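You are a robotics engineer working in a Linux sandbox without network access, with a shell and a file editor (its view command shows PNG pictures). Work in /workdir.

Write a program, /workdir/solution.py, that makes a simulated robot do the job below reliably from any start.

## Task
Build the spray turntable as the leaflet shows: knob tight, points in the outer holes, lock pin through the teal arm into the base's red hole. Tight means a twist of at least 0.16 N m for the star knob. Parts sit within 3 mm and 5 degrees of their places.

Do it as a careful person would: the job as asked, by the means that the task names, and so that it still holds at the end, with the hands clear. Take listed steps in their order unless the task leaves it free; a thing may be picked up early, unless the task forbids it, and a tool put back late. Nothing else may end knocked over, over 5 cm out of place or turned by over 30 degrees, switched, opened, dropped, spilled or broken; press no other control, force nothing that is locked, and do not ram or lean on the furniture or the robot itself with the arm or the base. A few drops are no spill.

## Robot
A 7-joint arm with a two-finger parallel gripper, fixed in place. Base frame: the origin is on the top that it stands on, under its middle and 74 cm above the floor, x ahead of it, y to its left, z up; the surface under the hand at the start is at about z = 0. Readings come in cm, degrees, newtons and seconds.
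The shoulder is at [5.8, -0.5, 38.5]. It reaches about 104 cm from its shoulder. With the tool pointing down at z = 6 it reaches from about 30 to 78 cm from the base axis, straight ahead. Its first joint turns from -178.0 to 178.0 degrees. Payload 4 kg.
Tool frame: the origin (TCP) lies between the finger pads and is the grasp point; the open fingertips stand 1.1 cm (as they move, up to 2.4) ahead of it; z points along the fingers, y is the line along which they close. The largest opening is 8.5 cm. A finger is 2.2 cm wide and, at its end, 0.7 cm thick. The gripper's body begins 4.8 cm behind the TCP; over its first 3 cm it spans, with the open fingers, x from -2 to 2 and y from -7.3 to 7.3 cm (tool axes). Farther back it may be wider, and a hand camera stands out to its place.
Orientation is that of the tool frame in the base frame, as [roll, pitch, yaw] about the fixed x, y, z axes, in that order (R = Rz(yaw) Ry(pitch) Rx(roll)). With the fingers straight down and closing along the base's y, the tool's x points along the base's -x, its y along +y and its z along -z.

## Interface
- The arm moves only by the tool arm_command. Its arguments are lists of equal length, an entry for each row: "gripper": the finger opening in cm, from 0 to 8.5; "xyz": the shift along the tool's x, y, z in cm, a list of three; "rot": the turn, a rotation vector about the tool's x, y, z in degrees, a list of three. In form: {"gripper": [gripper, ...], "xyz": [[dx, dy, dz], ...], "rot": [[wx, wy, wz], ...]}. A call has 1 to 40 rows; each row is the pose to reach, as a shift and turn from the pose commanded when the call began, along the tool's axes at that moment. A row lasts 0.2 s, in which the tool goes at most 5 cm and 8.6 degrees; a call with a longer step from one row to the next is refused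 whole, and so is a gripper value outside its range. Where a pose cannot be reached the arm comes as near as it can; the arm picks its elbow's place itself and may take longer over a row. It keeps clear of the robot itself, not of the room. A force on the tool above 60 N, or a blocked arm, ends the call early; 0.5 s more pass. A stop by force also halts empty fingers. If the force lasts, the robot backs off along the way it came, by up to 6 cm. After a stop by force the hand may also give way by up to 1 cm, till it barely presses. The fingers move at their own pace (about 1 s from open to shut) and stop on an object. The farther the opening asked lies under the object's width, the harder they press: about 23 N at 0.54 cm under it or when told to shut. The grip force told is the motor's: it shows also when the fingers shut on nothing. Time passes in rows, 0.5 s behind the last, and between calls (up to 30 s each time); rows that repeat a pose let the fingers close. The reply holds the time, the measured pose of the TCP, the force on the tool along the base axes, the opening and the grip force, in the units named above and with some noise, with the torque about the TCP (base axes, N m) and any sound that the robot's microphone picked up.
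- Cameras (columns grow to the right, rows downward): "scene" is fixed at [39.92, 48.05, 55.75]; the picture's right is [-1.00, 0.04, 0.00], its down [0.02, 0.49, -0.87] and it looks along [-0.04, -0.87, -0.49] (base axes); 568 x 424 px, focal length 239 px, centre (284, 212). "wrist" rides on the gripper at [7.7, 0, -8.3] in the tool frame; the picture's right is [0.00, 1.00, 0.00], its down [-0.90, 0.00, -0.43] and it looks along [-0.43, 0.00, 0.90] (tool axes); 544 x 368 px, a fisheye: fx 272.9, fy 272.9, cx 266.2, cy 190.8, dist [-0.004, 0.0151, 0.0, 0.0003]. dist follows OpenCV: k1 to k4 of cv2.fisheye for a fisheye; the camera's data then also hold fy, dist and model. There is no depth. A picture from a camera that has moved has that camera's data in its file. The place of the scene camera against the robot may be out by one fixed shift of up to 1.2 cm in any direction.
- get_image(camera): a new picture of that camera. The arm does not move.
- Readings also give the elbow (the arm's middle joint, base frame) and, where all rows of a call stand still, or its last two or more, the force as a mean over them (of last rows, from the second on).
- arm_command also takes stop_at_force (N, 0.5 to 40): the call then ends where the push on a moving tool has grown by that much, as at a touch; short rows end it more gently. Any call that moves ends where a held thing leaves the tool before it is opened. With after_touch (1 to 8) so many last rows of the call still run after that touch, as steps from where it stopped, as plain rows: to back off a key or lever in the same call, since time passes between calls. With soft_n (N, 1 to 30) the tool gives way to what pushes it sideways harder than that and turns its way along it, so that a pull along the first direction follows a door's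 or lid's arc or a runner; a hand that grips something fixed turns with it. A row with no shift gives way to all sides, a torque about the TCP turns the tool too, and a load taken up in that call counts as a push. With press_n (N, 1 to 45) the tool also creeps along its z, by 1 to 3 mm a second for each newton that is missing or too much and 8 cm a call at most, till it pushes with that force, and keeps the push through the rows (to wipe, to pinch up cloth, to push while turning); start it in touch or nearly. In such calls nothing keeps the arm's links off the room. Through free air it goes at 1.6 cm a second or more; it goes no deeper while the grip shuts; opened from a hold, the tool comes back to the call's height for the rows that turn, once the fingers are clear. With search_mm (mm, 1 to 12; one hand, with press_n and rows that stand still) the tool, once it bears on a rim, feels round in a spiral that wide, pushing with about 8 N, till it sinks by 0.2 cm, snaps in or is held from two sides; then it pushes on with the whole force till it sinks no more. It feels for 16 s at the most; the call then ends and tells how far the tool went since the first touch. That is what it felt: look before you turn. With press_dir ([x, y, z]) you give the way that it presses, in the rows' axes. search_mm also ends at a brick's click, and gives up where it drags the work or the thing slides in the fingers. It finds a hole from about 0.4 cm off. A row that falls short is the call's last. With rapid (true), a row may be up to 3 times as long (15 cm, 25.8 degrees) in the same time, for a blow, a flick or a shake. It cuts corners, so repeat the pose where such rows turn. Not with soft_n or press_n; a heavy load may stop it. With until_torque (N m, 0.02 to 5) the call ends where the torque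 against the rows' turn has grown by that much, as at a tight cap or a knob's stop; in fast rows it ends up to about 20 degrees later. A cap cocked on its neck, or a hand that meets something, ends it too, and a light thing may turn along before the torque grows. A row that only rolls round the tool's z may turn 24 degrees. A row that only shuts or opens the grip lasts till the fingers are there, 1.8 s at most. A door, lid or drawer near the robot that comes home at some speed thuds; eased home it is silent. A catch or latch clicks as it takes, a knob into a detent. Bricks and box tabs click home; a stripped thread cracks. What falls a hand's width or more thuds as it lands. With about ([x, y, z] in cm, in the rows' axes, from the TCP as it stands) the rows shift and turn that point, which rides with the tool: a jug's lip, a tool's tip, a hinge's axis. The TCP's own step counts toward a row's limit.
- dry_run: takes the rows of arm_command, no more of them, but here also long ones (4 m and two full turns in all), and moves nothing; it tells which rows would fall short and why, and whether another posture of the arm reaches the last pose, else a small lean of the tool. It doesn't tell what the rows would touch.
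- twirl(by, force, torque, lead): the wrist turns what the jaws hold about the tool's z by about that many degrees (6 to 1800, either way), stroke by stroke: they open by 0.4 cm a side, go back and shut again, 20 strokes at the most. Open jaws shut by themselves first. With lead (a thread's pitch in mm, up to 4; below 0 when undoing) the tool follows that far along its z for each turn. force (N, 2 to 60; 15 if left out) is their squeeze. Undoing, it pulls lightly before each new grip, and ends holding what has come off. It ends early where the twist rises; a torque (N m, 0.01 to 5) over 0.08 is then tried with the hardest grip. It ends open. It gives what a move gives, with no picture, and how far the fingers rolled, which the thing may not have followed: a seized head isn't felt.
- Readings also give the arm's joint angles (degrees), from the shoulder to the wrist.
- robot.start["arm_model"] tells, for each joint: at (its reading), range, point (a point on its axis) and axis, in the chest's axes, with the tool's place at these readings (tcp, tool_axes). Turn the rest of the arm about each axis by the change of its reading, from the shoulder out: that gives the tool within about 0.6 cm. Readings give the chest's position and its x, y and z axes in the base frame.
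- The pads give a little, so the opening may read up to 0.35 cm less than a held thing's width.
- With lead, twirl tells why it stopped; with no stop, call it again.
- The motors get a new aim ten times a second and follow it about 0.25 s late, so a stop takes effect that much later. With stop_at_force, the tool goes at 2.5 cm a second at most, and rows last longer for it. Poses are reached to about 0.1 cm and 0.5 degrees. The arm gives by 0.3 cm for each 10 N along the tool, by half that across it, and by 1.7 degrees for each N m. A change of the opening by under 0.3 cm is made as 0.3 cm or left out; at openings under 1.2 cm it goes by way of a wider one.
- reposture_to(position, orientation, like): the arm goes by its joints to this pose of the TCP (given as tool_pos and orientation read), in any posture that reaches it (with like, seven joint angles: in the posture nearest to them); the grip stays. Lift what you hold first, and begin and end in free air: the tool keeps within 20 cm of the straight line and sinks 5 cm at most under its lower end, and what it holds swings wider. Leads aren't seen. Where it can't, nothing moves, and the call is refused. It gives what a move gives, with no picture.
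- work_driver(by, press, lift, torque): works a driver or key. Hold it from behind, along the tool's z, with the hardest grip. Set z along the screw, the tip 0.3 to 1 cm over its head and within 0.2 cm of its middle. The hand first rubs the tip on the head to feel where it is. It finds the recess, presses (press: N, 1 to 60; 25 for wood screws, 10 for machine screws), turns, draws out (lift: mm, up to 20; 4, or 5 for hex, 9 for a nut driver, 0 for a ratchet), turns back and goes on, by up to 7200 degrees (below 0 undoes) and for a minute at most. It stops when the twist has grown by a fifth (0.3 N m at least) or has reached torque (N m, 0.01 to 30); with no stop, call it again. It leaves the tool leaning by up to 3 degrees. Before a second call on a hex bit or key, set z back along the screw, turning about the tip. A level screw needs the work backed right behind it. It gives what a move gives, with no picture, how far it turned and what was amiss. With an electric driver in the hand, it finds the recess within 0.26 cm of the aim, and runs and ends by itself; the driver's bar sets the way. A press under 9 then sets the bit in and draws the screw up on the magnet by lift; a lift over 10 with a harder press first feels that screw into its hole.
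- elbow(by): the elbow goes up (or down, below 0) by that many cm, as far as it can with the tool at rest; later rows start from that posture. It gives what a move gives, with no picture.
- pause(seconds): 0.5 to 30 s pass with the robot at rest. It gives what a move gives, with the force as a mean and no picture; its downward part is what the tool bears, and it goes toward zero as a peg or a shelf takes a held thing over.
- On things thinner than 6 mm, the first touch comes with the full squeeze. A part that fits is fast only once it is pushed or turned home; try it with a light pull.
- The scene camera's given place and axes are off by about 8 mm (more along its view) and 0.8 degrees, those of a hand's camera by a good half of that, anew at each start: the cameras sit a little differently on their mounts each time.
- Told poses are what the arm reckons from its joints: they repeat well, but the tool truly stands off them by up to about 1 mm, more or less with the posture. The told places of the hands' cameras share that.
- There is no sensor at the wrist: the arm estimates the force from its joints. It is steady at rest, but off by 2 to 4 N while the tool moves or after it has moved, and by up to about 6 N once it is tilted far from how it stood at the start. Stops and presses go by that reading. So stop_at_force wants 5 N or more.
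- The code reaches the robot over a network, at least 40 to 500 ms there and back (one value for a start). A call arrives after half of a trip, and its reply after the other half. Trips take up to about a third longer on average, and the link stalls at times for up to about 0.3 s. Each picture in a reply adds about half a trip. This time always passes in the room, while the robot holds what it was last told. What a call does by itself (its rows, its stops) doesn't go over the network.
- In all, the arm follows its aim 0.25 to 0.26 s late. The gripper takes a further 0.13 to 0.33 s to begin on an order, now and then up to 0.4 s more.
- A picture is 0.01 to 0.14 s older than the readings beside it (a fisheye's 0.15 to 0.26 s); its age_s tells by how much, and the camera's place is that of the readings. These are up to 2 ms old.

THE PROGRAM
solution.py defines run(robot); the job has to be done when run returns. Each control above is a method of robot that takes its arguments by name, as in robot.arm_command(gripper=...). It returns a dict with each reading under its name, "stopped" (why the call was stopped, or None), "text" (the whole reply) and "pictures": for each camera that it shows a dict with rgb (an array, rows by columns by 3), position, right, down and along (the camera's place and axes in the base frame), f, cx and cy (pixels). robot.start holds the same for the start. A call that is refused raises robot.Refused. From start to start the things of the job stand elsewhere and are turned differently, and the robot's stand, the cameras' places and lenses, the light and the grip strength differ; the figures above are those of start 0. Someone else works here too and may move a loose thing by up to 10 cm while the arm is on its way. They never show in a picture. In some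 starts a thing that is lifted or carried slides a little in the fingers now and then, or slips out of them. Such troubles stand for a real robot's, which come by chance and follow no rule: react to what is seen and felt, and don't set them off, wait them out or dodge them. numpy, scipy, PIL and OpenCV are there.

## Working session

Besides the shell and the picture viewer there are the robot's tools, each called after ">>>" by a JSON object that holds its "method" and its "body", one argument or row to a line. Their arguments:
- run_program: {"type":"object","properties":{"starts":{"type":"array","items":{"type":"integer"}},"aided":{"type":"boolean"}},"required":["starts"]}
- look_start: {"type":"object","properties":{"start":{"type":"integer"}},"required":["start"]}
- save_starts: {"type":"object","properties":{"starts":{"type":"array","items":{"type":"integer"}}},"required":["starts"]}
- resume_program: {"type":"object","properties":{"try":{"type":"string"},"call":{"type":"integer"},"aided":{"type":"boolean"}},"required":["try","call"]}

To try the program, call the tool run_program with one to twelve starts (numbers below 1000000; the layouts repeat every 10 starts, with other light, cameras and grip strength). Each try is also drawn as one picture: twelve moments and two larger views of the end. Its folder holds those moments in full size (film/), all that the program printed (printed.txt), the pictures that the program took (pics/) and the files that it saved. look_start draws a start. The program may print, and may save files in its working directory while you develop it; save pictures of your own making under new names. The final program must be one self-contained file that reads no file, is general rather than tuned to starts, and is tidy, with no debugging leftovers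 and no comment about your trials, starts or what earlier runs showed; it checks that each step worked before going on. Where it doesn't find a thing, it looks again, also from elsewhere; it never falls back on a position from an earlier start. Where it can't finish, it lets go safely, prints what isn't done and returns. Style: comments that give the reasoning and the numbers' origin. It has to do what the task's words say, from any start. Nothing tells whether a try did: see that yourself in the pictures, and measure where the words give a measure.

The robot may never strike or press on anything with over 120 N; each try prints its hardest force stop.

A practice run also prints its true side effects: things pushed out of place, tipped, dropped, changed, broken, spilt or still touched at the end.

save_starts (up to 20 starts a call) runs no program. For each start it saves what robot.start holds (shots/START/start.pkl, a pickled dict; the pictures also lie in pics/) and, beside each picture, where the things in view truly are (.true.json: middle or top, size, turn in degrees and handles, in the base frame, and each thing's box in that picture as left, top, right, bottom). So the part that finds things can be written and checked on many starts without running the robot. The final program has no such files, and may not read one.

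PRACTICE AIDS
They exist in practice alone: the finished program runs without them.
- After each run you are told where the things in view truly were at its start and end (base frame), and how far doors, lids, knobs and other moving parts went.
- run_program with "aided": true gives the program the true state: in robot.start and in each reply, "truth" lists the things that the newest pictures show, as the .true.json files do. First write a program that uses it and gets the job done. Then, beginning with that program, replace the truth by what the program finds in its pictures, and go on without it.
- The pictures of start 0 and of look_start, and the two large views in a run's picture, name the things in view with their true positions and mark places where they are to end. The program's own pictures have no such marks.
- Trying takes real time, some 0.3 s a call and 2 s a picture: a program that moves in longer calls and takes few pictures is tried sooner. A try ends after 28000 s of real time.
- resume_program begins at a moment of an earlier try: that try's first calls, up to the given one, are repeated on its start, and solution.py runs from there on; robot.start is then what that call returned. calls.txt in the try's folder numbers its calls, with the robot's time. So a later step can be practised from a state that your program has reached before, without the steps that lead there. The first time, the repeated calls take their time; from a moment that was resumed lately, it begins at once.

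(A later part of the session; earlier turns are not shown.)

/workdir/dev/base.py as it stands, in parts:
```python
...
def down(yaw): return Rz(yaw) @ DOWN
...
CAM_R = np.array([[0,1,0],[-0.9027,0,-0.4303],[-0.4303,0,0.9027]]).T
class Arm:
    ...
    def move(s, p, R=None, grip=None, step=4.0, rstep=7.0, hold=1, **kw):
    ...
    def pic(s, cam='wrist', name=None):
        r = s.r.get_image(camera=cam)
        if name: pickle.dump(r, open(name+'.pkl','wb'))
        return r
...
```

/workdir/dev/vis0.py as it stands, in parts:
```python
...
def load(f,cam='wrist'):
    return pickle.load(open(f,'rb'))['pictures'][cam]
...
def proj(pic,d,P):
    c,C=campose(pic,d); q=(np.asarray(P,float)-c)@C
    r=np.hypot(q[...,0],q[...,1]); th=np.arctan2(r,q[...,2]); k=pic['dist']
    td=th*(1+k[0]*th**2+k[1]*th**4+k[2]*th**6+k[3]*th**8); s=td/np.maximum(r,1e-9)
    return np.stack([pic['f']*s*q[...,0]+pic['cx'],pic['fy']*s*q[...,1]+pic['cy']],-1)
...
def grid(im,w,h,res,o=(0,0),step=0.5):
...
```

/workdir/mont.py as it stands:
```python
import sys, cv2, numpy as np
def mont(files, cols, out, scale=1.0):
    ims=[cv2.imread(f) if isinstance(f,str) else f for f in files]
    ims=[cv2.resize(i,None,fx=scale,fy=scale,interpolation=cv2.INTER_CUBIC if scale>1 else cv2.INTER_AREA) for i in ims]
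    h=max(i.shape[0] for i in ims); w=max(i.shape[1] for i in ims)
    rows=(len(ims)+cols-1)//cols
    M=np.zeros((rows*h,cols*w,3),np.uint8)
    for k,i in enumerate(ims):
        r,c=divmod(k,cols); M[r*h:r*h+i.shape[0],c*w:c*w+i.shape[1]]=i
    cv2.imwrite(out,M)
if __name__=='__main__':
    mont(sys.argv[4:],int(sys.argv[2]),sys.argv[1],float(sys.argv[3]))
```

View /workdir/v/a.png

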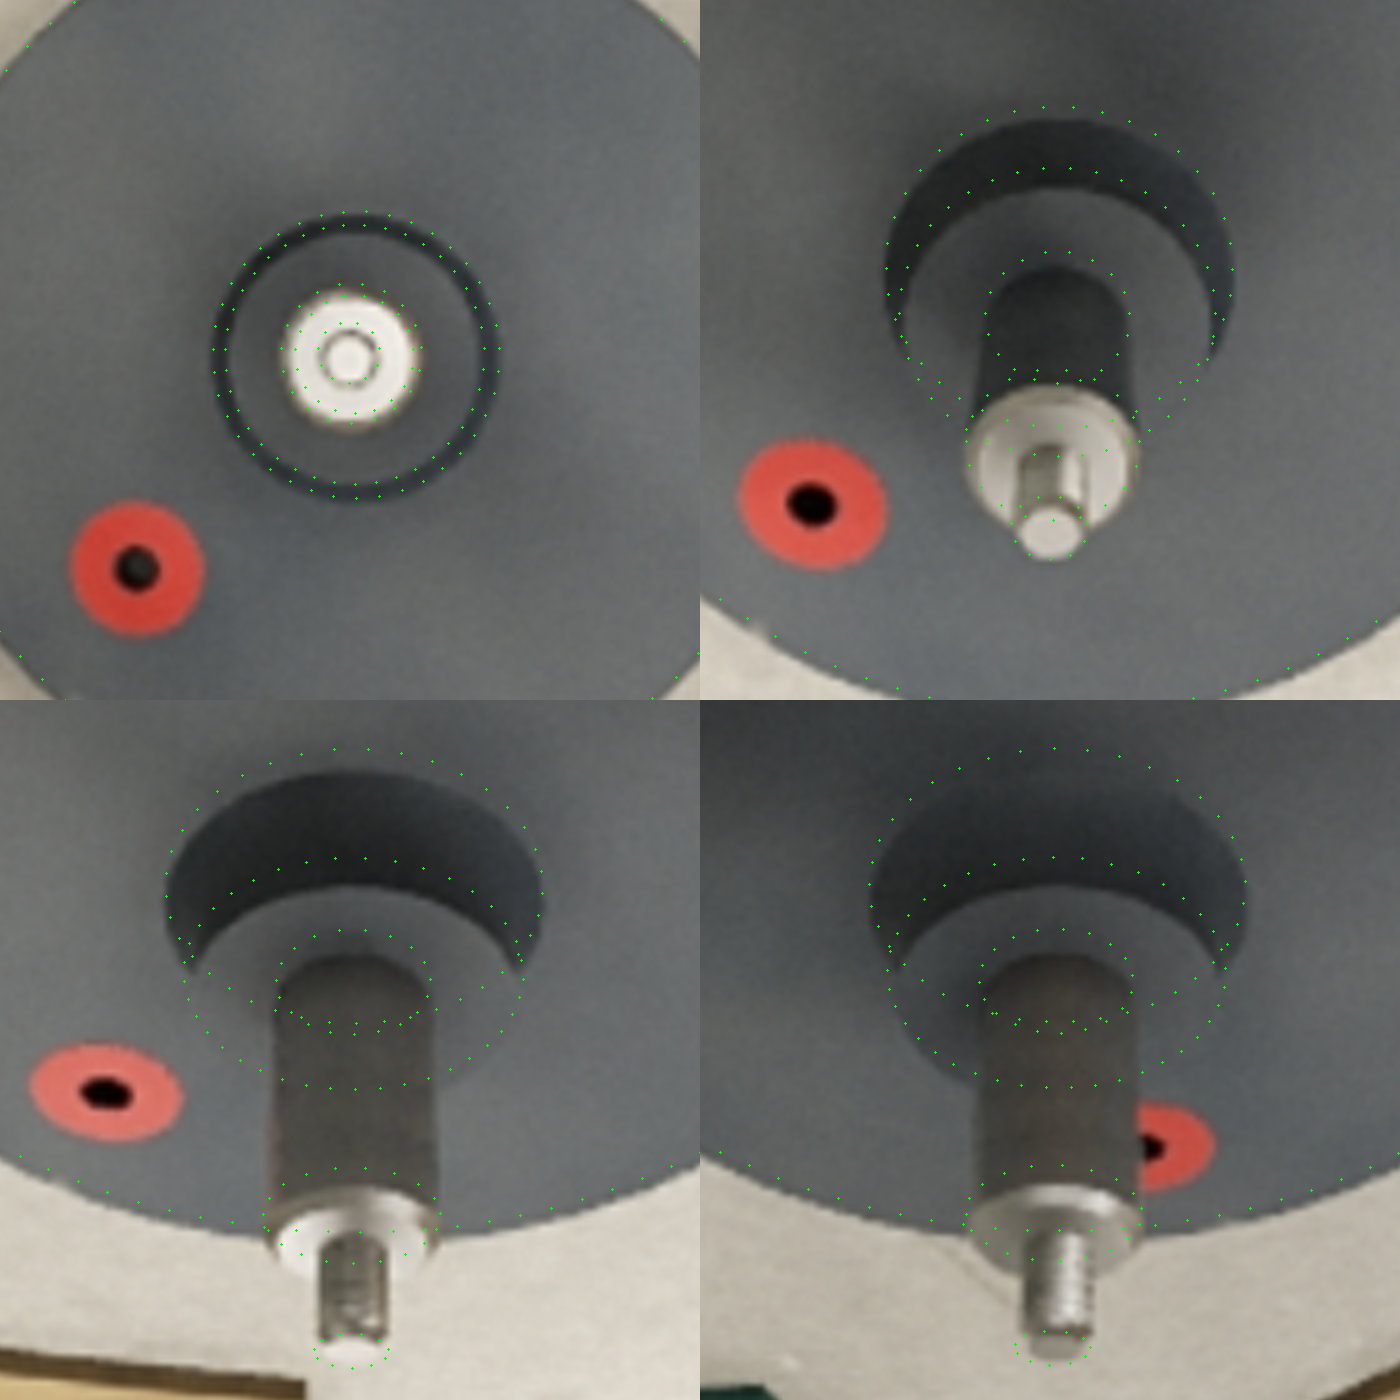

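```bash
cd /workdir; cat >> dev/vis0.py <<'EOF'
from scipy.ndimage import map_coordinates, gaussian_filter
def circ(c,r,z,n=60,a0=0,a1=360):
    a=np.radians(np.linspace(a0,a1,n,endpoint=False))
    return np.c_[c[0]+r*np.cos(a),c[1]+r*np.sin(a),np.full(n,z)], np.c_[-np.sin(a),np.cos(a),0*a]
def seg(a,b,n):
    a=np.array(a,float);b=np.array(b,float);t=(np.arange(n)+.5)/n
    return a+t[:,None]*(b-a), np.tile((b-a)/np.linalg.norm(b-a),(n,1))
def cat(L): return np.concatenate([l[0] for l in L]),np.concatenate([l[1] for l in L])
def edges(pic,uv,n,rng):
    if 'sm' not in pic: pic['sm']=cv2.GaussianBlur(pic['rgb'].astype(np.float32),(0,0),0.6)
    s=np.arange(-rng-1,rng+1.01,0.25); q=(uv[:,None]+s[None,:,None]*n[:,None]).astype(np.float32)
    pr=cv2.remap(pic['sm'],q[...,0],q[...,1],cv2.INTER_CUBIC,borderMode=cv2.BORDER_REPLICATE)
    g=np.linalg.norm(pr[:,4:]-pr[:,:-4],axis=-1); s=s[2:-2]
    pk=(g[:,1:-1]>=g[:,:-2])&(g[:,1:-1]>g[:,2:]); sc=np.where(pk,g[:,1:-1]*np.exp(-.5*(s[1:-1]/rng)**2),0)
    k=sc.argmax(1)+1; i=np.arange(len(k)); a,b,c=g[i,k-1],g[i,k],g[i,k+1]
    off=s[k]+0.25*0.5*(a-c)/np.minimum(a-2*b+c,-1e-6)
    return off, np.where(sc.max(1)>0,b,0)
def efit(pics,d,model,x0,rngs=(5,3,2,1.5),ming=6,prior=None):
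    x=np.array(x0,float)
    for rng in rngs:
        O=[]
        for k,p in enumerate(pics):
            dd=d(x) if callable(d) else d
            P,T=model(x,k); uv=proj(p,dd,P); t=proj(p,dd,P+0.01*T)-uv; n=np.c_[t[:,1],-t[:,0]]; n/=np.linalg.norm(n,axis=1)[:,None]+1e-12
            off,g=edges(p,uv,n,rng); ok=(g>ming)&(uv[:,0]>3)&(uv[:,0]<540)&(uv[:,1]>3)&(uv[:,1]<364)
            O.append((ok,(uv+off[:,None]*n)[ok],n[ok]))
        def res(x):
            dd=d(x) if callable(d) else d
            return np.concatenate([((proj(p,dd,model(x,k)[0][O[k][0]])-O[k][1])*O[k][2]).sum(1) for k,p in enumerate(pics)]+([prior(x)] if prior else []))
        r=least_squares(res,x,loss='cauchy',f_scale=max(0.3,rng/5)); x=r.x
    return x,np.median(abs(r.fun)),len(r.fun)
def zoom(p,d,center,half,S,P):
    u=proj(p,d,center); x0,y0=(u-half).astype(int)
    M=np.array([[S,0,-x0*S+ (S-1)/2],[0,S,-y0*S+(S-1)/2]],float)
    im=cv2.warpAffine(p['rgb'][...,::-1].copy(),M,(2*half*S,2*half*S),flags=cv2.INTER_CUBIC)
    if P is not None:
        for q in proj(p,d,P)@M[:,:2].T+M[:,2]: cv2.circle(im,(int(round(q[0])),int(round(q[1]))),1,(0,255,0),-1)
    return im
def rot2(a): a=np.radians(a); return np.array([[np.cos(a),-np.sin(a),0],[np.sin(a),np.cos(a),0],[0,0,1]])
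def place(m,x,y,a): return m[0]@rot2(a).T+[x,y,0], m[1]@rot2(a).T
EOF
cat > t3.py <<'EOF'
exec(open('dev/vis0.py').read())
from mont import mont
R='runs/004_start0/'
d=np.array([0.289,0.017,0.079,-0.543,0.107,0.129])
pics=[load(R+f'base{k}.pkl') for k in range(4)]
az=[180,180,180,120]
print('rim',efit(pics,d,lambda x,k:circ(x,x[2],x[3],120,*( (0,360) if k==0 else (az[k]+90,az[k]+270))),[51.9,-11.7,8.5,1.5]))
print('foot',efit(pics[2:],d,lambda x,k:circ([51.9,-11.7],8.5,x[0],60,az[k+2]-40,az[k+2]+40),[0],rngs=(2,1.5)))
print('red',efit(pics[:3],d,lambda x,k:circ(x,x[2],x[3]),[55.8,-15.7,1.2,1.5]))
print('redhole',efit(pics[:3],d,lambda x,k:circ(x,x[2],x[3]),[55.75,-15.68,0.4,1.5],rngs=(3,2,1.5)))
print('hubtop',efit(pics,d,lambda x,k:circ(x,x[2],x[3],60,*( (0,360) if k==0 else (az[k]-80,az[k]+80))),[51.9,-11.7,2.1,3.2],ming=3,rngs=(2,1.5,1.5)))
print('hubfoot',efit(pics[:3],d,lambda x,k:circ(x,x[2],x[3],60,*( (0,360) if k==0 else (az[k]-80,az[k]+80))),[51.9,-11.7,2.6,1.5],ming=3,rngs=(2,1.5,1.5)))
print('sptop',efit(pics,d,lambda x,k:circ(x,x[2],x[3],60,*( (0,360) if k==0 else (az[k]-80,az[k]+80))),[51.9,-11.7,1.0,6.7],ming=3,rngs=(2,1.5,1.5)))
print('spside',efit(pics[1:],d,lambda x,k:cat([seg(np.r_[x[:2]+s*x[2]*rot2(az[k+1]+90)[:2,0],3.6],np.r_[x[:2]+s*x[2]*rot2(az[k+1]+90)[:2,0],6.3],20) for s in (1,-1)]),[51.9,-11.7,1.0],ming=3,rngs=(2,1.5,1.5)))
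# teal arm
pics=[load(R+f'teal{k}.pkl') for k in range(3)]
for nm,h in [('lock',5.5),('in',11.5),('out',15.5)]:
    print(nm,efit(pics[:2],d,lambda x,k:place(cat([circ([s*x[3],0],x[4],x[5],24) for s in (1,-1)]),*x[:3]),[63.8,-45,131,h,.4,1.8],rngs=(6,4,2,1.5)))
print('bore',efit(pics,d,lambda x,k:circ(x,x[2],0.9),[63.8,-45,1.05],rngs=(2,1.5)))
print('notch',efit(pics[:2],d,lambda x,k:place(cat([seg([s*x[3],-1.8,1.8],[s*x[3],1.8,1.8],20) for s in (1,-1)]),x[0],x[1],131),[63.8,-45,131,2.1],rngs=(3,2,1.5),prior=lambda x:0.1*(x[:3]-[63.8,-45,131])))
pics=[load(R+f'{k}.pkl') for k in ('wood0','shut')]
for nm,h in [('in',11.5),('out',15.5)]:
    print(nm,efit(pics[:2],d,lambda x,k:place(cat([circ([s*x[3],0],x[4],1.8,24) for s in (1,-1)]),*x[:3]),[22.6,0.9,132,h,.4],rngs=(6,4,2,1.5)))
print('bore',efit(pics,d,lambda x,k:circ(x,x[2],1.8),[22.6,0.9,1.05],rngs=(2,1.5)))
pics=[load(R+f'brd{k}.pkl') for k in range(4)]
for nm,c,ro,ri in [('race',[72.3,-17.1],2,1.05),('race',[80.2,-18.6],2,1.05),('nylon',[71,-24.2],2.2,1.05),('cage',[78.9,-25.7],1.95,1.05)]:
    print(nm,efit(pics,d,lambda x,k:cat([circ(x,x[2],x[4]),circ(x,x[3],x[4],30)]),c+[ro,ri,2.0],rngs=(3,2,1.5)))
mont([zoom(p,d,[72.3,-17.1,2],55,6,None) for p in pics[1:]]+[zoom(p,d,[71,-24.2,2],55,6,None) for p in pics[1:]],3,'v/a.png')
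pics=[load(R+f'blk{k}.pkl') for k in range(3)]
mont([zoom(pics[2],d,[40,5.2,4],50,6,None),zoom(pics[2],d,[35.2,8,5.5],60,5,None),zoom(pics[1],d,[38.2,13.1,4],60,5,None),zoom(pics[1],d,[40,5.2,4],50,6,None),zoom(pics[0],d,[40,5.2,4],30,10,None),zoom(pics[2],d,[38.2,13.1,4],50,6,None)],3,'v/b.png')
EOF
python3 t3.py
```

```text
rim (array([ 51.965, -11.716,   8.506,   1.439]), np.float64(0.14431612795367846), 467)
foot (array([0.447]), np.float64(0.20947292181332844), 120)
red (array([ 55.777, -15.706,   1.215,   1.56 ]), np.float64(0.13439345601657443), 180)
redhole (array([ 55.762, -15.706,   0.407,   1.552]), np.float64(0.13698052679003392), 180)
hubtop (array([ 51.965, -11.709,   2.099,   3.145]), np.float64(0.14891864842020416), 237)
hubfoot (array([ 51.983, -11.706,   2.589,   1.52 ]), np.float64(0.13051183881342493), 180)
sptop (array([ 51.922, -11.701,   0.94 ,   6.591]), np.float64(0.2054365618530295), 236)
spside (array([ 51.944, -11.7  ,   0.985]), np.float64(0.32449003789704683), 118)
lock (array([ 63.773, -44.985, 131.284,   5.494,   0.411,   1.77 ]), np.float64(0.14512236414219046), 96)
in (array([ 63.801, -44.957, 131.116,  11.377,   0.001,   1.785]), np.float64(0.20240469478005155), 94)
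out (array([ 63.821, -44.944, 131.089,  15.384,   0.001,   1.756]), np.float64(0.1207623875438958), 92)
bore (array([ 63.754, -44.992,   1.042]), np.float64(0.33745256076995767), 180)
notch (array([ 62.932, -45.713, 131.   ,   2.047]), np.float64(0.18697948207881865), 63)
in (array([ 22.699,   0.954, 131.457,  11.387,   0.001]), np.float64(0.1783553286053726), 95)
out (array([ 22.714,   1.005, 131.911,  15.372,  -0.002]), np.float64(0.1891251694190939), 95)
bore (array([22.662,  0.937,  1.021]), np.float64(0.1330720965904284), 120)
race (array([ 72.299, -17.109,   1.947,   1.07 ,   1.983]), np.float64(0.21885444085845102), 360)
race (array([ 80.168, -18.574,   1.947,   1.049,   1.959]), np.float64(0.2010947308052945), 360)
nylon (array([ 71.   , -24.163,   2.189,   1.021,   1.957]), np.float64(0.19558915436185648), 360)
cage (array([ 78.861, -25.636,   1.959,   1.028,   1.963]), np.float64(0.23760213860178886), 355)
```

View /workdir/v/b.png

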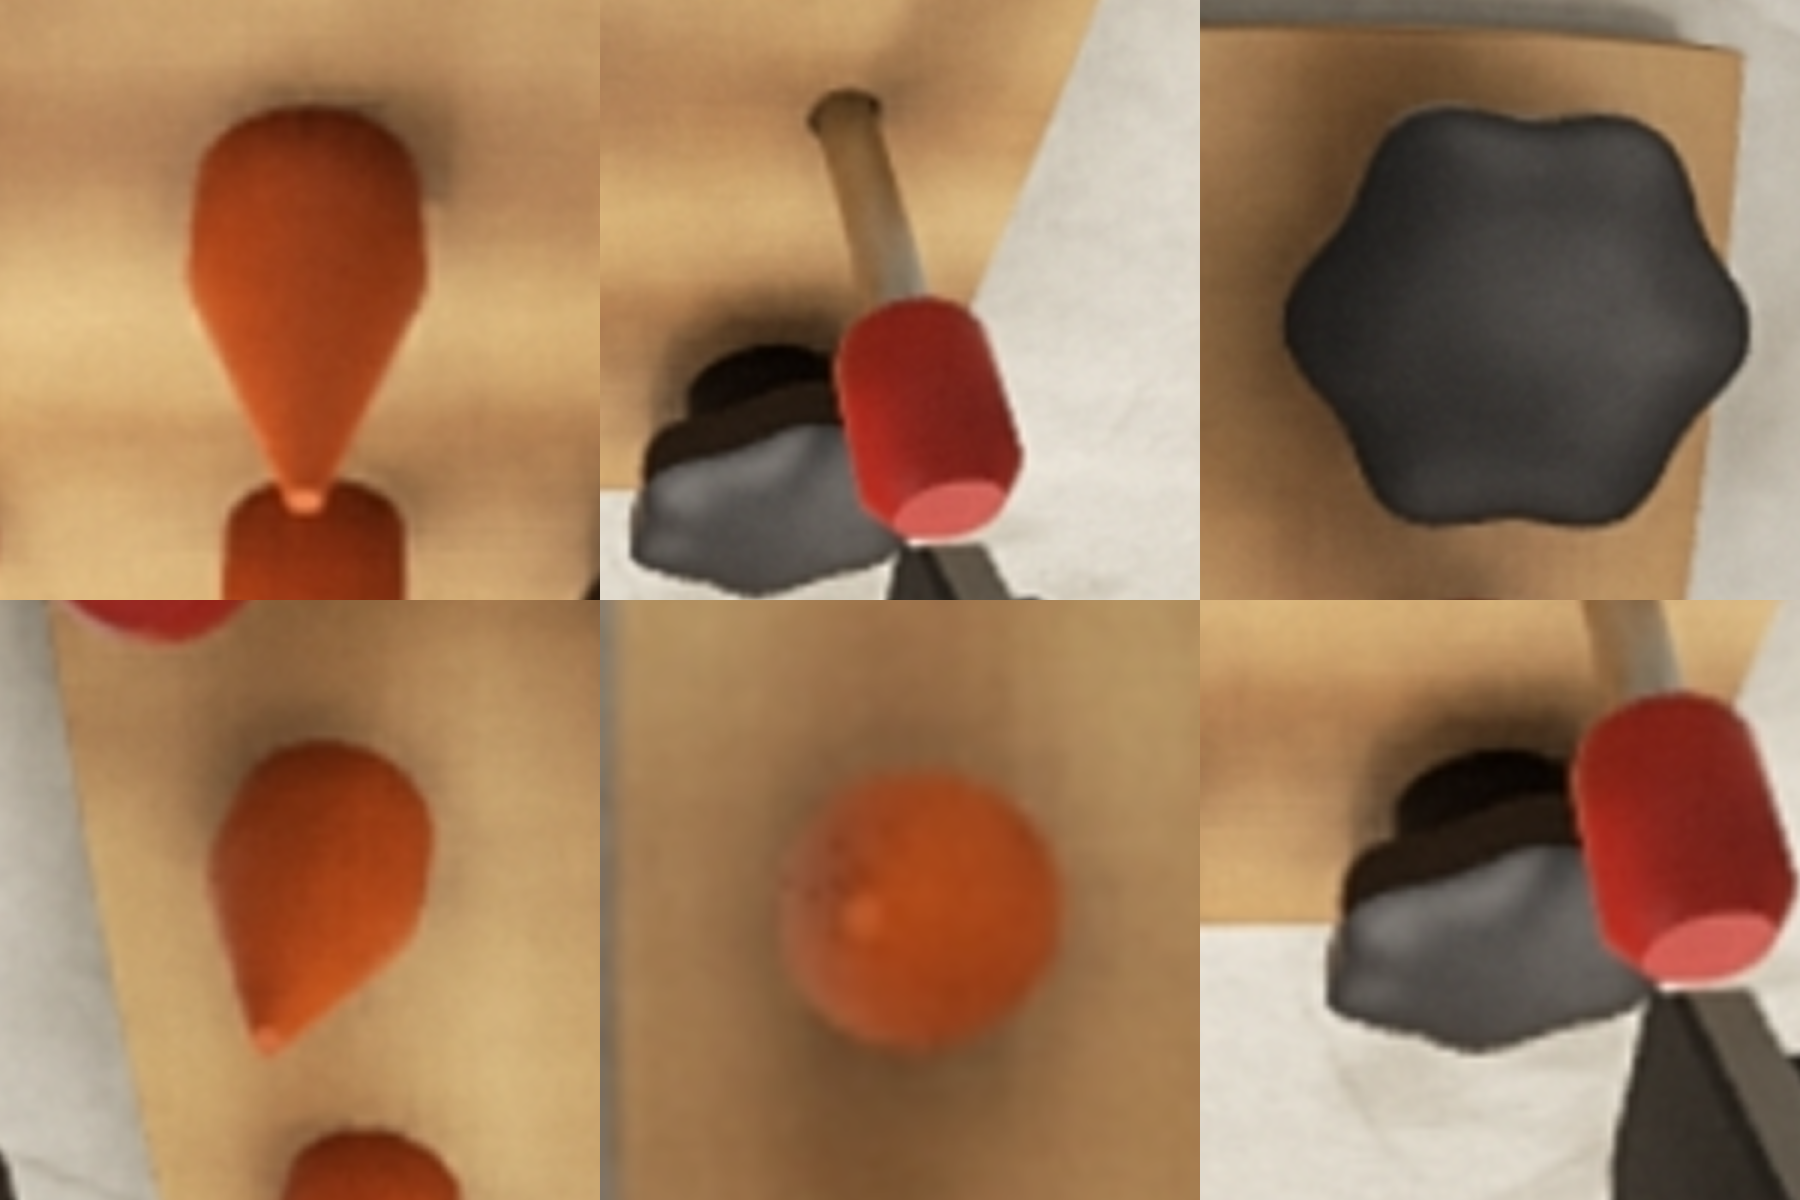

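```bash
cd /workdir; cat > t4.py <<'EOF'
exec(open('dev/vis0.py').read())
from mont import mont
import json
def sproj(p,P):
    C=np.array([p['right'],p['down'],p['along']]).T; q=(P-p['position'])@C
    return q[:,:2]/q[:,2:]*p['f']+[p['cx'],p['cy']], q[:,2]
def box(lo,hi):
    L=[]
    for ax in range(3):
        for a in (0,1):
            for b in (0,1):
                p=np.array(lo,float);o=[k for k in range(3) if k!=ax]
                p[o[0]]=(lo,hi)[a][o[0]];p[o[1]]=(lo,hi)[b][o[1]];q=p.copy();q[ax]=hi[ax];L.append(seg(p,q,25))
    return cat(L)
ims=[]
for s in [1,2,4,5,14,12]:
    p=load(f'shots/{s}/start.pkl','scene')
    P=cat([box([-15,-9,6],[13,9,10]),circ([6,0],4.6,10,30),circ([-9,0],2.5,10,20),circ([-9,0],2.5,40,20),circ([0,0],10,0)])[0]
    uv,z=sproj(p,P); c=sproj(p,np.array([[3,0,8.]]))[0][0]; S=3; h=100
    M=np.array([[S,0,-(c[0]-h)*S],[0,S,-(c[1]-h)*S]],float)
    im=cv2.warpAffine(p['rgb'][...,::-1].copy(),M,(2*h*S,2*h*S),flags=cv2.INTER_CUBIC); im=(255*(im/255.)**0.6).astype(np.uint8)
    for q in uv@M[:,:2].T+M[:,2]: cv2.circle(im,(int(q[0]),int(q[1])),1,(0,255,0),-1)
    ims.append(im)
mont(ims,3,'v/a.png')
EOF
python3 t4.py
```

```text
(no output)
```

View /workdir/v/a.png

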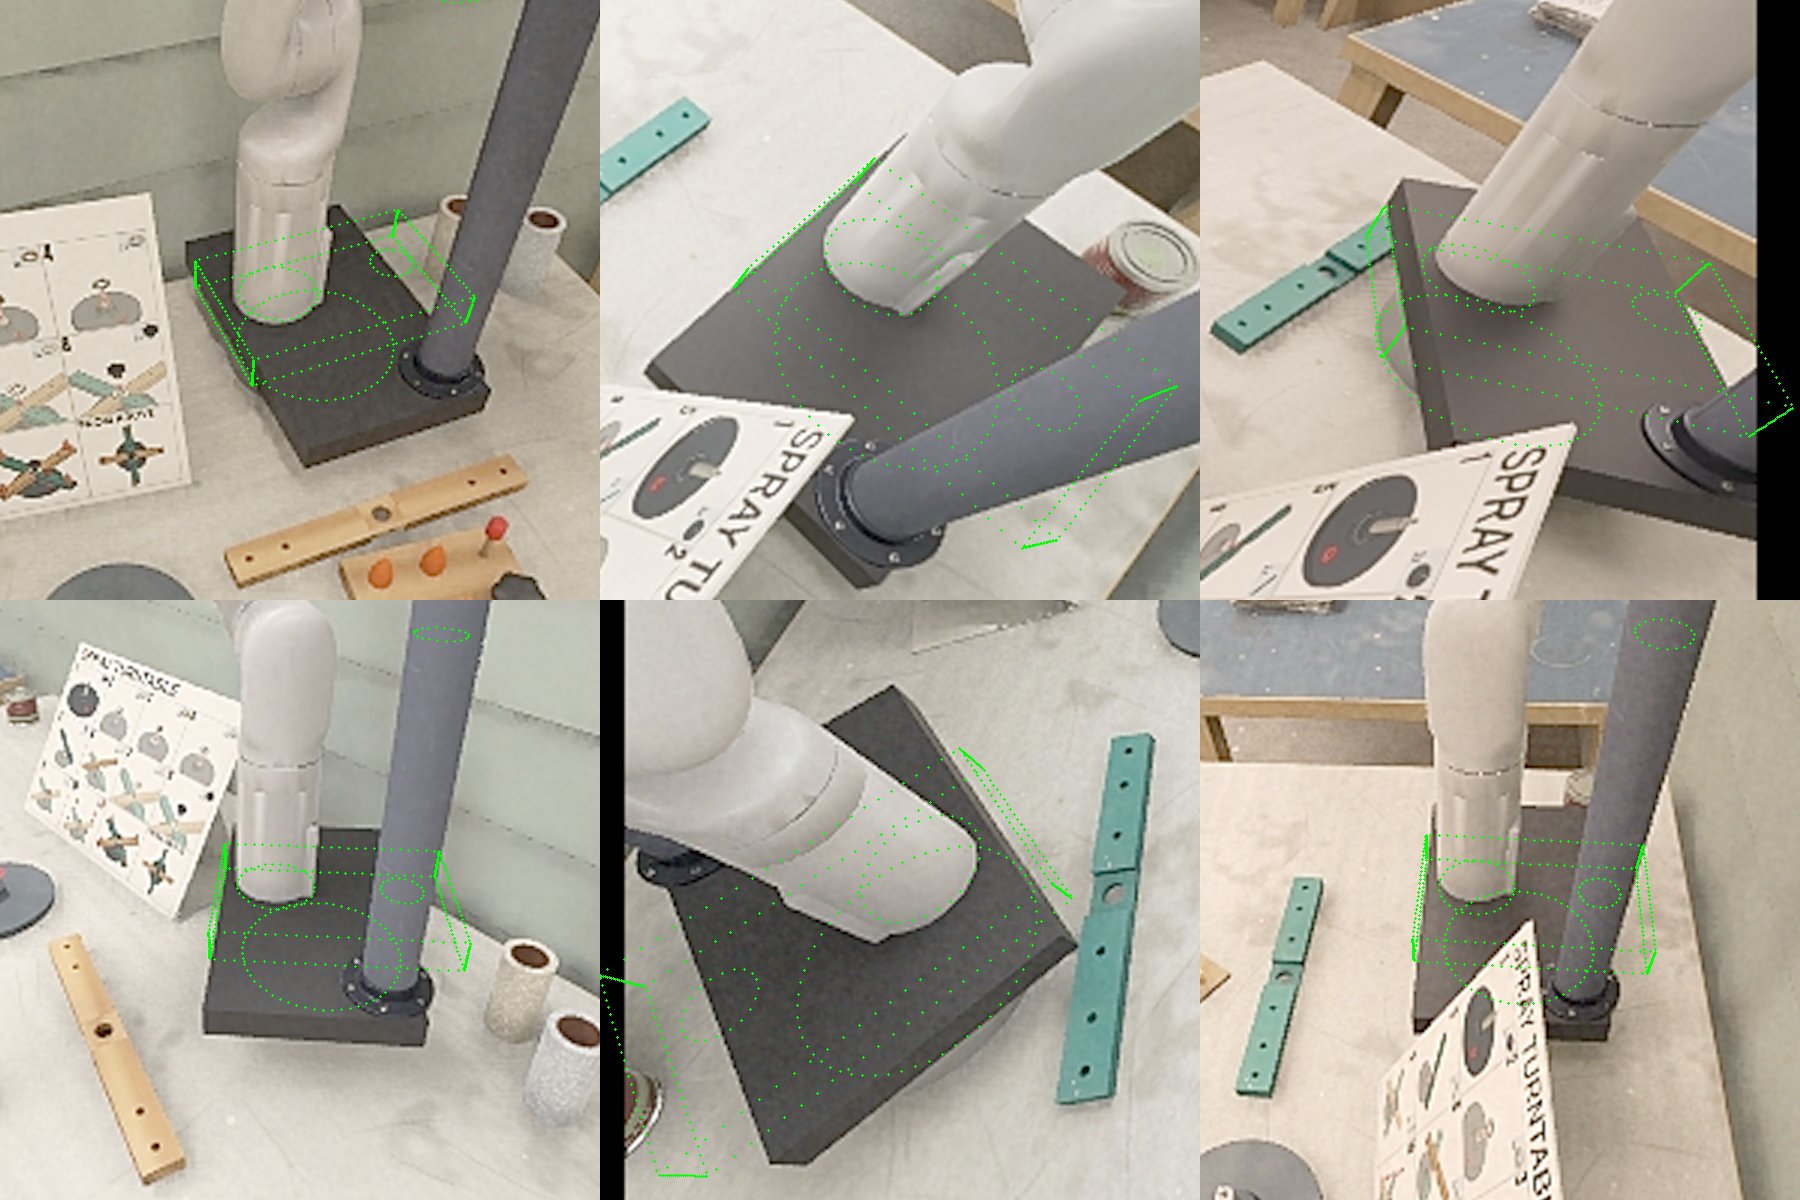

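```bash
cd /workdir; cat > t5.py <<'EOF'
exec(open('dev/vis0.py').read())
from mont import mont
ims=[]
for s in [1,2,4,5,14,9,19,3]:
    p=load(f'shots/{s}/start.pkl','scene')
    res=0.15; w=60;h=66
    gx,gy=np.meshgrid((np.arange(int(w/res))+.5)*res-w/2,h/2-(np.arange(int(h/res))+.5)*res)
    P=np.stack([gx,gy,0*gx+10],-1)
    C=np.array([p['right'],p['down'],p['along']]).T; q=(P-p['position'])@C
    uv=(q[...,:2]/q[...,2:]*p['f']+[p['cx'],p['cy']]).astype(np.float32)
    im=cv2.remap(p['rgb'][...,::-1].copy(),uv[...,0],uv[...,1],cv2.INTER_CUBIC); im=(255*(im/255.)**0.6).astype(np.uint8)
    ims.append(grid(im,w,h,res,step=5))
mont(ims,4,'v/a.png')
EOF
python3 t5.py
```

```text
(no output)
```

View /workdir/v/a.png

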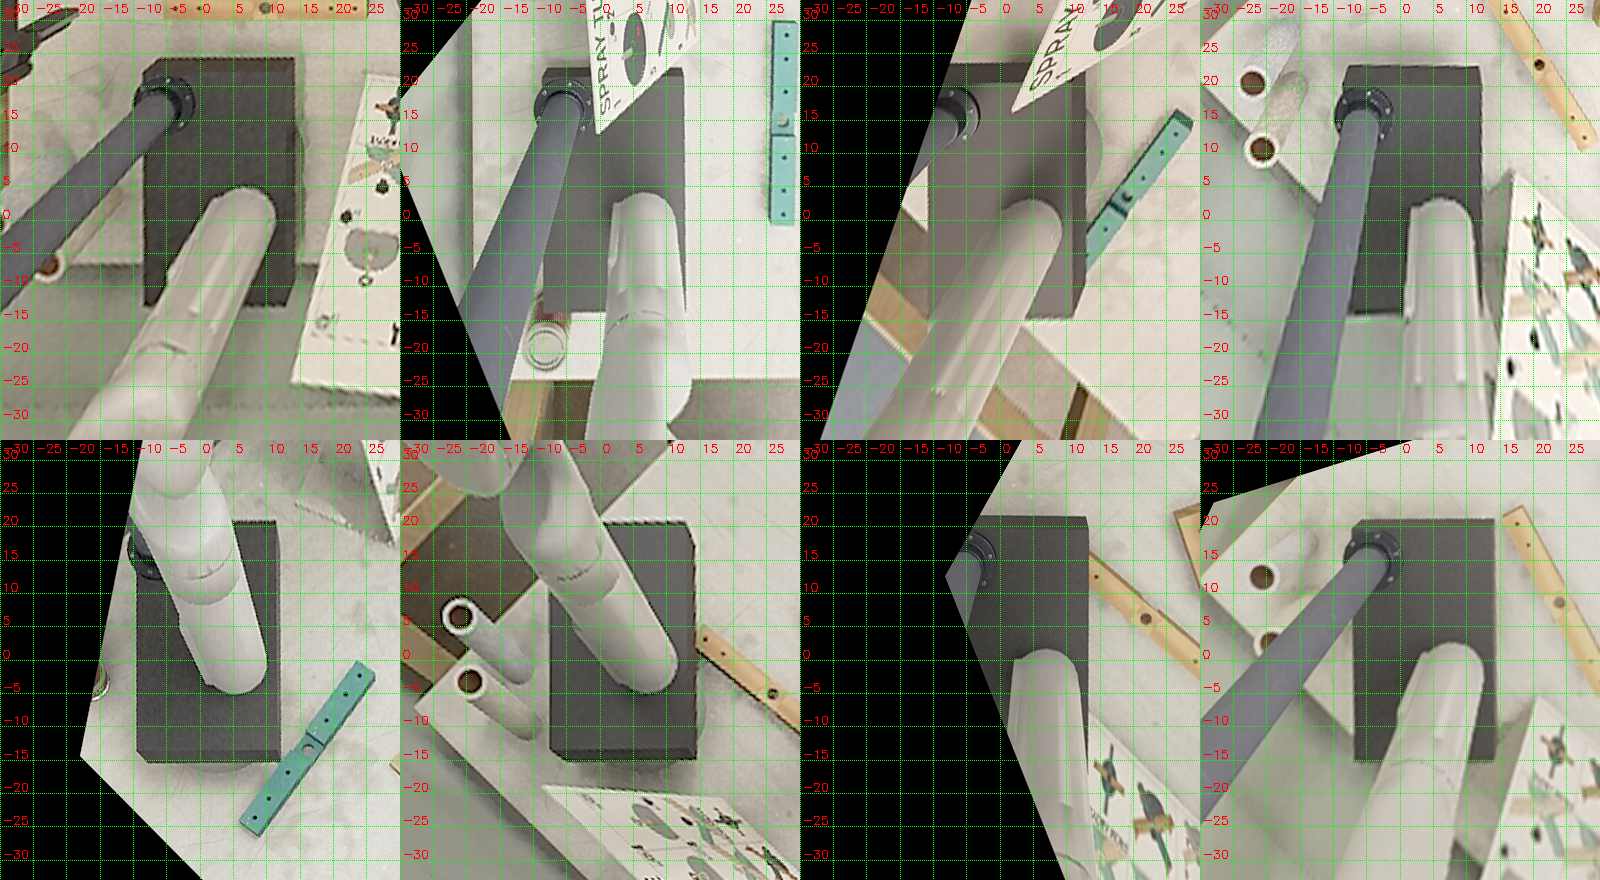

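```bash
cd /workdir; cat > dev/e3.py <<'EOF'
def tool_from_cam(r):
    w=r['pictures']['wrist']; C=np.array([w['right'],w['down'],w['along']]).T
    R=C@CAM_R.T; return np.array(w['position'])-R@np.array([7.68,0,-8.25]), Rot.from_matrix(R).as_euler('xyz',degrees=True)
def run(robot):
    np.set_printoptions(precision=3,suppress=True,linewidth=160)
    a = Arm(robot)
    t0=time.time()
    a.last = robot.reposture_to(position=[62,0,32], orientation=[180,0,0], like=[0,40,0,70,0,70,0])
    print(a.last['text'], time.time()-t0)
    tgt=np.array([62,4,10.]); R=down(180)
    for k in range(4):
        r=a.move(tgt,R); print('mv',a.p-tgt,r['orientation'],r['joint angles'],r['time_s'], time.time()-t0)
    for k in range(3):
        r=robot.pause(seconds=0.5); print('pause',r['tool_pos'],r['orientation'],r['contact_force'],r['moment'],r['opening'],r['time_s'], time.time()-t0)
        print('  cam',tool_from_cam(a.pic()), time.time()-t0)
    for dx in (0.05,0.05,0.05,0.05,-0.05,-0.05,-0.1,-0.1):
        r=robot.arm_command(gripper=[8.5]*2,xyz=[[dx,0,0]]*2,rot=[[0,0,0]]*2); a.last=r
        print('step',dx,r['tool_pos'],r['orientation'],tool_from_cam(a.pic()))
    for g in (8.5,5.5,4,2.4,0):
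        r=a.move([62,4,4],R,grip=g,hold=6); print('open',g,r['opening'],r['finger_force'],r['contact_force'])
        a.pic(name=f'f{g}')
        r=a.move([62,4,0.5],R,step=0.2,hold=0,stop_at_force=5); print(r['text'])
        r=robot.pause(seconds=0.5); a.last=r; print('pause',r['tool_pos'],r['contact_force'], time.time()-t0)
        a.move([62,4,4],R)
    a.move([62,4,15],R,grip=8.5)
    print(robot.dry_run(gripper=[8.5],xyz=[[30,0,0]],rot=[[0,0,0]]))
    print(robot.dry_run(gripper=[8.5],xyz=[[3,0,0]],rot=[[0,0,0]]))
EOF
cat dev/base.py dev/e3.py > solution.py
```

```text
(no output)
```

>>> {"method": "run_program", "body": {
  "starts": [0],
  "aided": true
}}

```text
start 0: the program ran to its end; ended at 82 s after 55 calls; force stops 0; side effects: none; picture: runs/005_start0/film.png
truly, at the start (base frame, cm): turntable base middle [51.9, -11.7, 4.1], turned -46.0 degrees; bearing race middle [80.2, -18.6, 1.8], turned 170.0 degrees; roller cage middle [78.9, -25.7, 1.9], turned 170.0 degrees; bearing race middle [72.3, -17.1, 1.8], turned 170.0 degrees; lower cross arm middle [63.8, -45.0, 0.9], turned 131.0 degrees; upper cross arm middle [22.6, 0.9, 0.9], turned 132.0 degrees; nylon washer middle [71.0, -24.2, 1.8], turned 170.0 degrees; lock pin middle [35.2, 8.0, 4.4], turned 150.0 degrees; painting point middle [47.8, 7.6, 3.7], turned 150.0 degrees; painting point middle [44.8, 2.4, 3.7], turned 150.0 degrees; painting point middle [43.0, 10.4, 3.7], turned 150.0 degrees; painting point middle [40.0, 5.2, 3.7], turned 150.0 degrees; star knob middle [38.2, 13.1, 3.8], turned 150.0 degrees; leaflet middle [26.7, -35.9, 13.3], turned 123.0 degrees
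truly, at the end (base frame, cm): turntable base middle [51.9, -11.7, 4.1], turned -46.0 degrees; bearing race middle [80.2, -18.6, 1.8], turned 170.0 degrees; roller cage middle [78.9, -25.7, 1.9], turned 170.0 degrees; bearing race middle [72.3, -17.1, 1.8], turned 170.0 degrees; lower cross arm middle [63.8, -45.0, 0.9], turned 131.0 degrees; upper cross arm middle [22.6, 0.9, 0.9], turned 132.0 degrees; nylon washer middle [71.0, -24.2, 1.8], turned 170.0 degrees; lock pin middle [35.2, 8.0, 4.4], turned 150.0 degrees; painting point middle [47.8, 7.6, 3.7], turned 150.0 degrees; painting point middle [44.8, 2.4, 3.7], turned 150.0 degrees; painting point middle [43.0, 10.4, 3.7], turned 150.0 degrees; painting point middle [40.0, 5.2, 3.7], turned 150.0 degrees; star knob middle [38.2, 13.1, 3.8], turned 150.0 degrees; point block middle [41.5, 7.8, 1.2], turned 150.0 degrees; bearing board middle [75.6, -21.4, 0.8], turned 170.0 degrees
{'name': 'star knob', 'centre': [38.2, 13.1, 3.8], 'size': [4.7, 4.7, 2.8], 'yaw': 150.0, 'tilt': 0, 'foot_top_z': [2.4, 5.2]}, {'name': 'point block', 'centre': [41.5, 7.8, 1.2], 'size': [17.0, 12.0, 2.4], 'yaw': 150.0, 'tilt': 0, 'foot_top_z': [0.0, 2.4]}, {'name': 'bearing board', 'centre': [75.6, -21.4, 0.8], 'size': [16.0, 14.0, 1.6], 'yaw': 170.0, 'tilt': 0, 'foot_top_z': [0.0, 1.6]}], 'pictures': {}}
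{'stopped': None, 'text': 'every row is in reach', 'every row is in reach': '', 'truth': [{'name': 'turntable base', 'centre': [51.9, -11.7, 4.1], 'size': [17.0, 17.0, 8.1], 'yaw': -46.0, 'tilt': 0, 'foot_top_z': [0.0, 8.1]}, {'name': 'bearing race', 'centre': [80.2, -18.6, 1.8], 'size': [4.0, 4.0, 0.4], 'yaw': 170.0, 'tilt': 0, 'foot_top_z': [1.6, 2.0]}, {'name': 'roller cage', 'centre': [78.9, -25.7, 1.9], 'size': [3.9, 3.9, 0.5], 'yaw': 170.0, 'tilt': 0, 'foot_top_z': [1.6, 2.1]}, {'name': 'bearing race', 'centre': [72.3, -17.1, 1.8], 'size': [4.0, 4.0, 0.4], 'yaw': 170.0, 'tilt': 0, 'foot_top_z': [1.6, 2.0]}, {'name': 'lower cross arm', 'centre': [63.8, -45.0, 0.9], 'size': [34.0, 4.0, 1.8], 'yaw': 131.0, 'tilt': 0, 'foot_top_z': [0.0, 1.8]}, {'name': 'upper cross arm', 'centre': [22.6, 0.9, 0.9], 'size': [34.0, 4.0, 1.8], 'yaw': 132.0, 'tilt': 0, 'foot_top_z': [0.0, 1.8]}, {'name': 'nylon washer', 'centre': [71.0, -24.2, 1.8], 'size': [4.4, 4.4, 0.4], 'yaw': 170.0, 'tilt': 0, 'foot_top_z': [1.6, 2.0]}, {'name': 'lock pin', 'centre': [35.2, 8.0, 4.4], 'size': [1.8, 1.8, 7.9], 'yaw': 150.0, 'tilt': 0, 'foot_top_z': [0.4, 8.3]}, {'name': 'painting point', 'centre': [47.8, 7.6, 3.7], 'size': [2.4, 2.4, 5.5], 'yaw': 150.0, 'tilt': 0, 'foot_top_z': [0.9, 6.4]}, {'name': 'painting point', 'centre': [44.8, 2.4, 3.7], 'size': [2.4, 2.4, 5.5], 'yaw': 150.0, 'tilt': 0, 'foot_top_z': [0.9, 6.4]}, {'name': 'painting point', 'centre': [43.0, 10.4, 3.7], 'size': [2.4, 2.4, 5.5], 'yaw': 150.0, 'tilt': 0, 'foot_top_z': [0.9, 6.4]}, {'name': 'painting point', 'centre': [40.0, 5.2, 3.7], 'size': [2.4, 2.4, 5.5], 'yaw': 150.0, 'tilt': 0, 'foot_top_z': [0.9, 6.4]}, {'name': 'star knob', 'centre': [38.2, 13.1, 3.8], 'size': [4.7, 4.7, 2.8], 'yaw': 150.0, 'tilt': 0, 'foot_top_z': [2.4, 5.2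]}, {'name': 'point block', 'centre': [41.5, 7.8, 1.2], 'size': [17.0, 12.0, 2.4], 'yaw': 150.0, 'tilt': 0, 'foot_top_z': [0.0, 2.4]}, {'name': 'bearing board', 'centre': [75.6, -21.4, 0.8], 'size': [16.0, 14.0, 1.6], 'yaw': 170.0, 'tilt': 0, 'foot_top_z': [0.0, 1.6]}], 'pictures': {}}
```

```bash
cd /workdir; grep -v -E "^(chest|elbow|joints allow|joint angles)" $(ls -d runs/* | tail -1)/printed.txt | cut -c1-400 | head -75
```

```text
time_s: 7.6
tool_pos: [62.0, 0.03, 31.98]
orientation: [-179.8, 0.2, -0.2]
contact_force: [0.6, -0.7, 0.4]
moment: [0.15, 0.04, 0.07]
opening: 8.52
finger_force: 0.1
mv [ 0.01 -0.13 -0.02] [179.9, -0.1, 0.1] [3.7, 53.9, -0.3, 81.4, 0.5, 44.6, -4.2] 9.9 8.905293703079224
mv [0.04 0.02 0.04] [179.9, -0.1, 0.1] [3.9, 53.8, -0.3, 81.4, 0.5, 44.6, -4.3] 11.2 9.899003744125366
mv [0.03 0.01 0.03] [179.9, -0.1, 0.1] [3.8, 53.9, -0.3, 81.4, 0.5, 44.6, -4.3] 12.5 10.920309782028198
mv [-0.03 -0.02 -0.02] [179.9, -0.1, 0.1] [3.8, 53.9, -0.3, 81.5, 0.5, 44.5, -4.3] 13.9 11.83929705619812
pause [61.97, 3.98, 9.98] [179.9, -0.1, 0.1] [1.1, -0.5, -1.2] [0.06, 0.05, 0.08] 8.52 15.2 13.75619649887085
  cam (array([62.006,  4.001,  9.984]), array([179.896,  -0.115,   0.102])) 16.818862199783325
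pause [61.97, 3.98, 9.98] [179.9, -0.1, 0.1] [1.1, -0.5, -1.2] [0.07, 0.04, 0.06] 8.52 17.2 17.860039710998535
  cam (array([62.006,  4.001,  9.984]), array([179.896,  -0.115,   0.102])) 19.462826251983643
pause [61.97, 3.98, 9.98] [179.9, -0.1, 0.1] [1.1, -0.5, -1.2] [0.06, 0.06, 0.08] 8.52 19.1 20.927676916122437
  cam (array([62.016,  4.001,  9.984]), array([179.896,  -0.115,   0.102])) 22.965566158294678
step 0.05 [61.97, 3.98, 9.98] [179.9, -0.1, 0.1] (array([62.006,  4.001,  9.984]), array([179.893,  -0.115,   0.102]))
step 0.05 [62.1, 4.01, 9.97] [179.9, -0.1, 0.1] (array([62.106,  4.001,  9.965]), array([179.888,  -0.113,   0.095]))
step 0.05 [62.1, 4.01, 9.98] [179.9, -0.1, 0.1] (array([62.117,  3.991,  9.974]), array([179.885,  -0.12 ,   0.092]))
step 0.05 [62.21, 3.97, 9.97] [179.9, -0.1, 0.1] (array([62.209,  3.991,  9.943]), array([179.889,  -0.131,   0.098]))
step -0.05 [62.16, 3.97, 9.98] [179.9, -0.2, 0.1] (array([62.16 ,  3.991,  9.932]), array([179.887,  -0.138,   0.098]))
step -0.05 [62.12, 3.98, 9.94] [179.9, -0.1, 0.1] (array([62.14 ,  3.99 ,  9.951]), array([179.881,  -0.141,   0.099]))
step -0.1 [62.04, 4.0, 9.97] [179.9, -0.1, 0.1] (array([62.078,  3.998,  9.953]), array([179.884,  -0.126,   0.114]))
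step -0.1 [61.93, 4.01, 9.96] [179.9, -0.1, 0.1] (array([61.961,  3.981,  9.931]), array([179.887,  -0.144,   0.101]))
open 8.5 8.52 0.0 [0.9, -0.3, -1.1]
time_s: 41.6
tool_pos: [61.98, 4.02, 1.13]
orientation: [-179.7, -0.1, 0.1]
contact_force: [1.1, -0.7, 1.8]
moment: [0.17, 0.17, 0.13]
opening: 8.52
finger_force: 0.3
stopped in row 17: the force on the tool changed by as much as was asked; the commanded pose now lies on the row's line, as far along as the tool got
pause [62.0, 4.01, 1.13] [1.2, -0.9, 1.5] 58.07051467895508
open 5.5 5.53 0.0 [0.3, -0.6, -0.8]
time_s: 50.6
tool_pos: [61.96, 4.0, 2.01]
orientation: [179.9, 0.0, 0.1]
contact_force: [-1.3, -0.8, 0.0]
moment: [0.22, -0.14, 0.17]
opening: 5.53
finger_force: 0.1
stopped in row 13: the force on the tool changed by as much as was asked; the commanded pose now lies on the row's line, as far along as the tool got
pause [61.97, 4.0, 2.01] [-1.3, -0.7, -0.2] 67.45413732528687
open 4 4.04 0.0 [1.1, 0.0, -0.1]
time_s: 59.4
tool_pos: [62.04, 3.98, 2.25]
orientation: [-180.0, 0.0, -0.1]
contact_force: [-0.6, 0.4, 0.1]
moment: [0.08, -0.02, 0.11]
opening: 4.04
finger_force: 0.3
stopped in row 12: the force on the tool changed by as much as was asked; the commanded pose now lies on the row's line, as far along as the tool got
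pause [62.04, 3.98, 2.25] [-0.5, 0.3, -0.2] 75.9604606628418
open 2.4 2.44 0.1 [0.1, -1.1, -1.8]
time_s: 67.9
tool_pos: [62.0, 4.06, 2.39]
orientation: [-180.0, 0.0, -0.1]
contact_force: [-0.8, -1.3, -0.6]
moment: [0.21, -0.03, 0.16]
opening: 2.44
finger_force: 0.1
stopped in row 11: the force on the tool changed by as much as was asked; the commanded pose now lies on the row's line, as far along as the tool got
pause [62.02, 4.06, 2.39] [-0.5, -1.4, -0.9] 85.2937548160553
open 0 0.0 16.8 [0.6, -1.5, -0.6]
time_s: 76.4
tool_pos: [62.05, 4.03, 2.42]
orientation: [-180.0, 0.0, -0.1]
contact_force: [0.1, -1.2, 1.0]
moment: [0.34, 0.1, 0.2]
opening: 0.0
finger_force: 17.1
stopped in row 10: the force on the tool changed by as much as was asked; the commanded pose now lies on the row's line, as far along as the tool got
pause [62.06, 4.03, 2.42] [0.4, -1.1, 0.5] 94.4553451538086
```

```bash
cd /workdir; cat > t6.py <<'EOF'
exec(open('dev/vis0.py').read())
from mont import mont
R='runs/005_start0/'
ims=[]
for g in ('8.5','4','0'):
    p=load(R+f'f{g}.pkl'); im=p['rgb'][190:368,90:440,::-1]; im=(255*(im/255.)**0.6).astype(np.uint8)
    ims.append(im)
mont(ims,1,'v/a.png',2.6)
EOF
python3 t6.py; grep -v -E "^(chest|elbow|joints allow|joint angles)" runs/005_start0/printed.txt | cut -c1-500 | tail -2
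```

```text
{'stopped': None, 'text': 'would fall short: row 1 (row 1: joint 4 at its end (1 is at the shoulder); short by 13.0 cm and 0.0 degrees; no clear posture reaches the last pose from here)', 'would fall short': 'row 1 (row 1: joint 4 at its end (1 is at the shoulder); short by 13.0 cm and 0.0 degrees; no clear posture reaches the last pose from here)', 'truth': [{'name': 'turntable base', 'centre': [51.9, -11.7, 4.1], 'size': [17.0, 17.0, 8.1], 'yaw': -46.0, 'tilt': 0, 'foot_top_z': [0.0, 8.1]}, {'
{'stopped': None, 'text': 'every row is in reach', 'every row is in reach': '', 'truth': [{'name': 'turntable base', 'centre': [51.9, -11.7, 4.1], 'size': [17.0, 17.0, 8.1], 'yaw': -46.0, 'tilt': 0, 'foot_top_z': [0.0, 8.1]}, {'name': 'bearing race', 'centre': [80.2, -18.6, 1.8], 'size': [4.0, 4.0, 0.4], 'yaw': 170.0, 'tilt': 0, 'foot_top_z': [1.6, 2.0]}, {'name': 'roller cage', 'centre': [78.9, -25.7, 1.9], 'size': [3.9, 3.9, 0.5], 'yaw': 170.0, 'tilt': 0, 'foot_top_z': [1.6, 2.1]}, {'name': 'b
```

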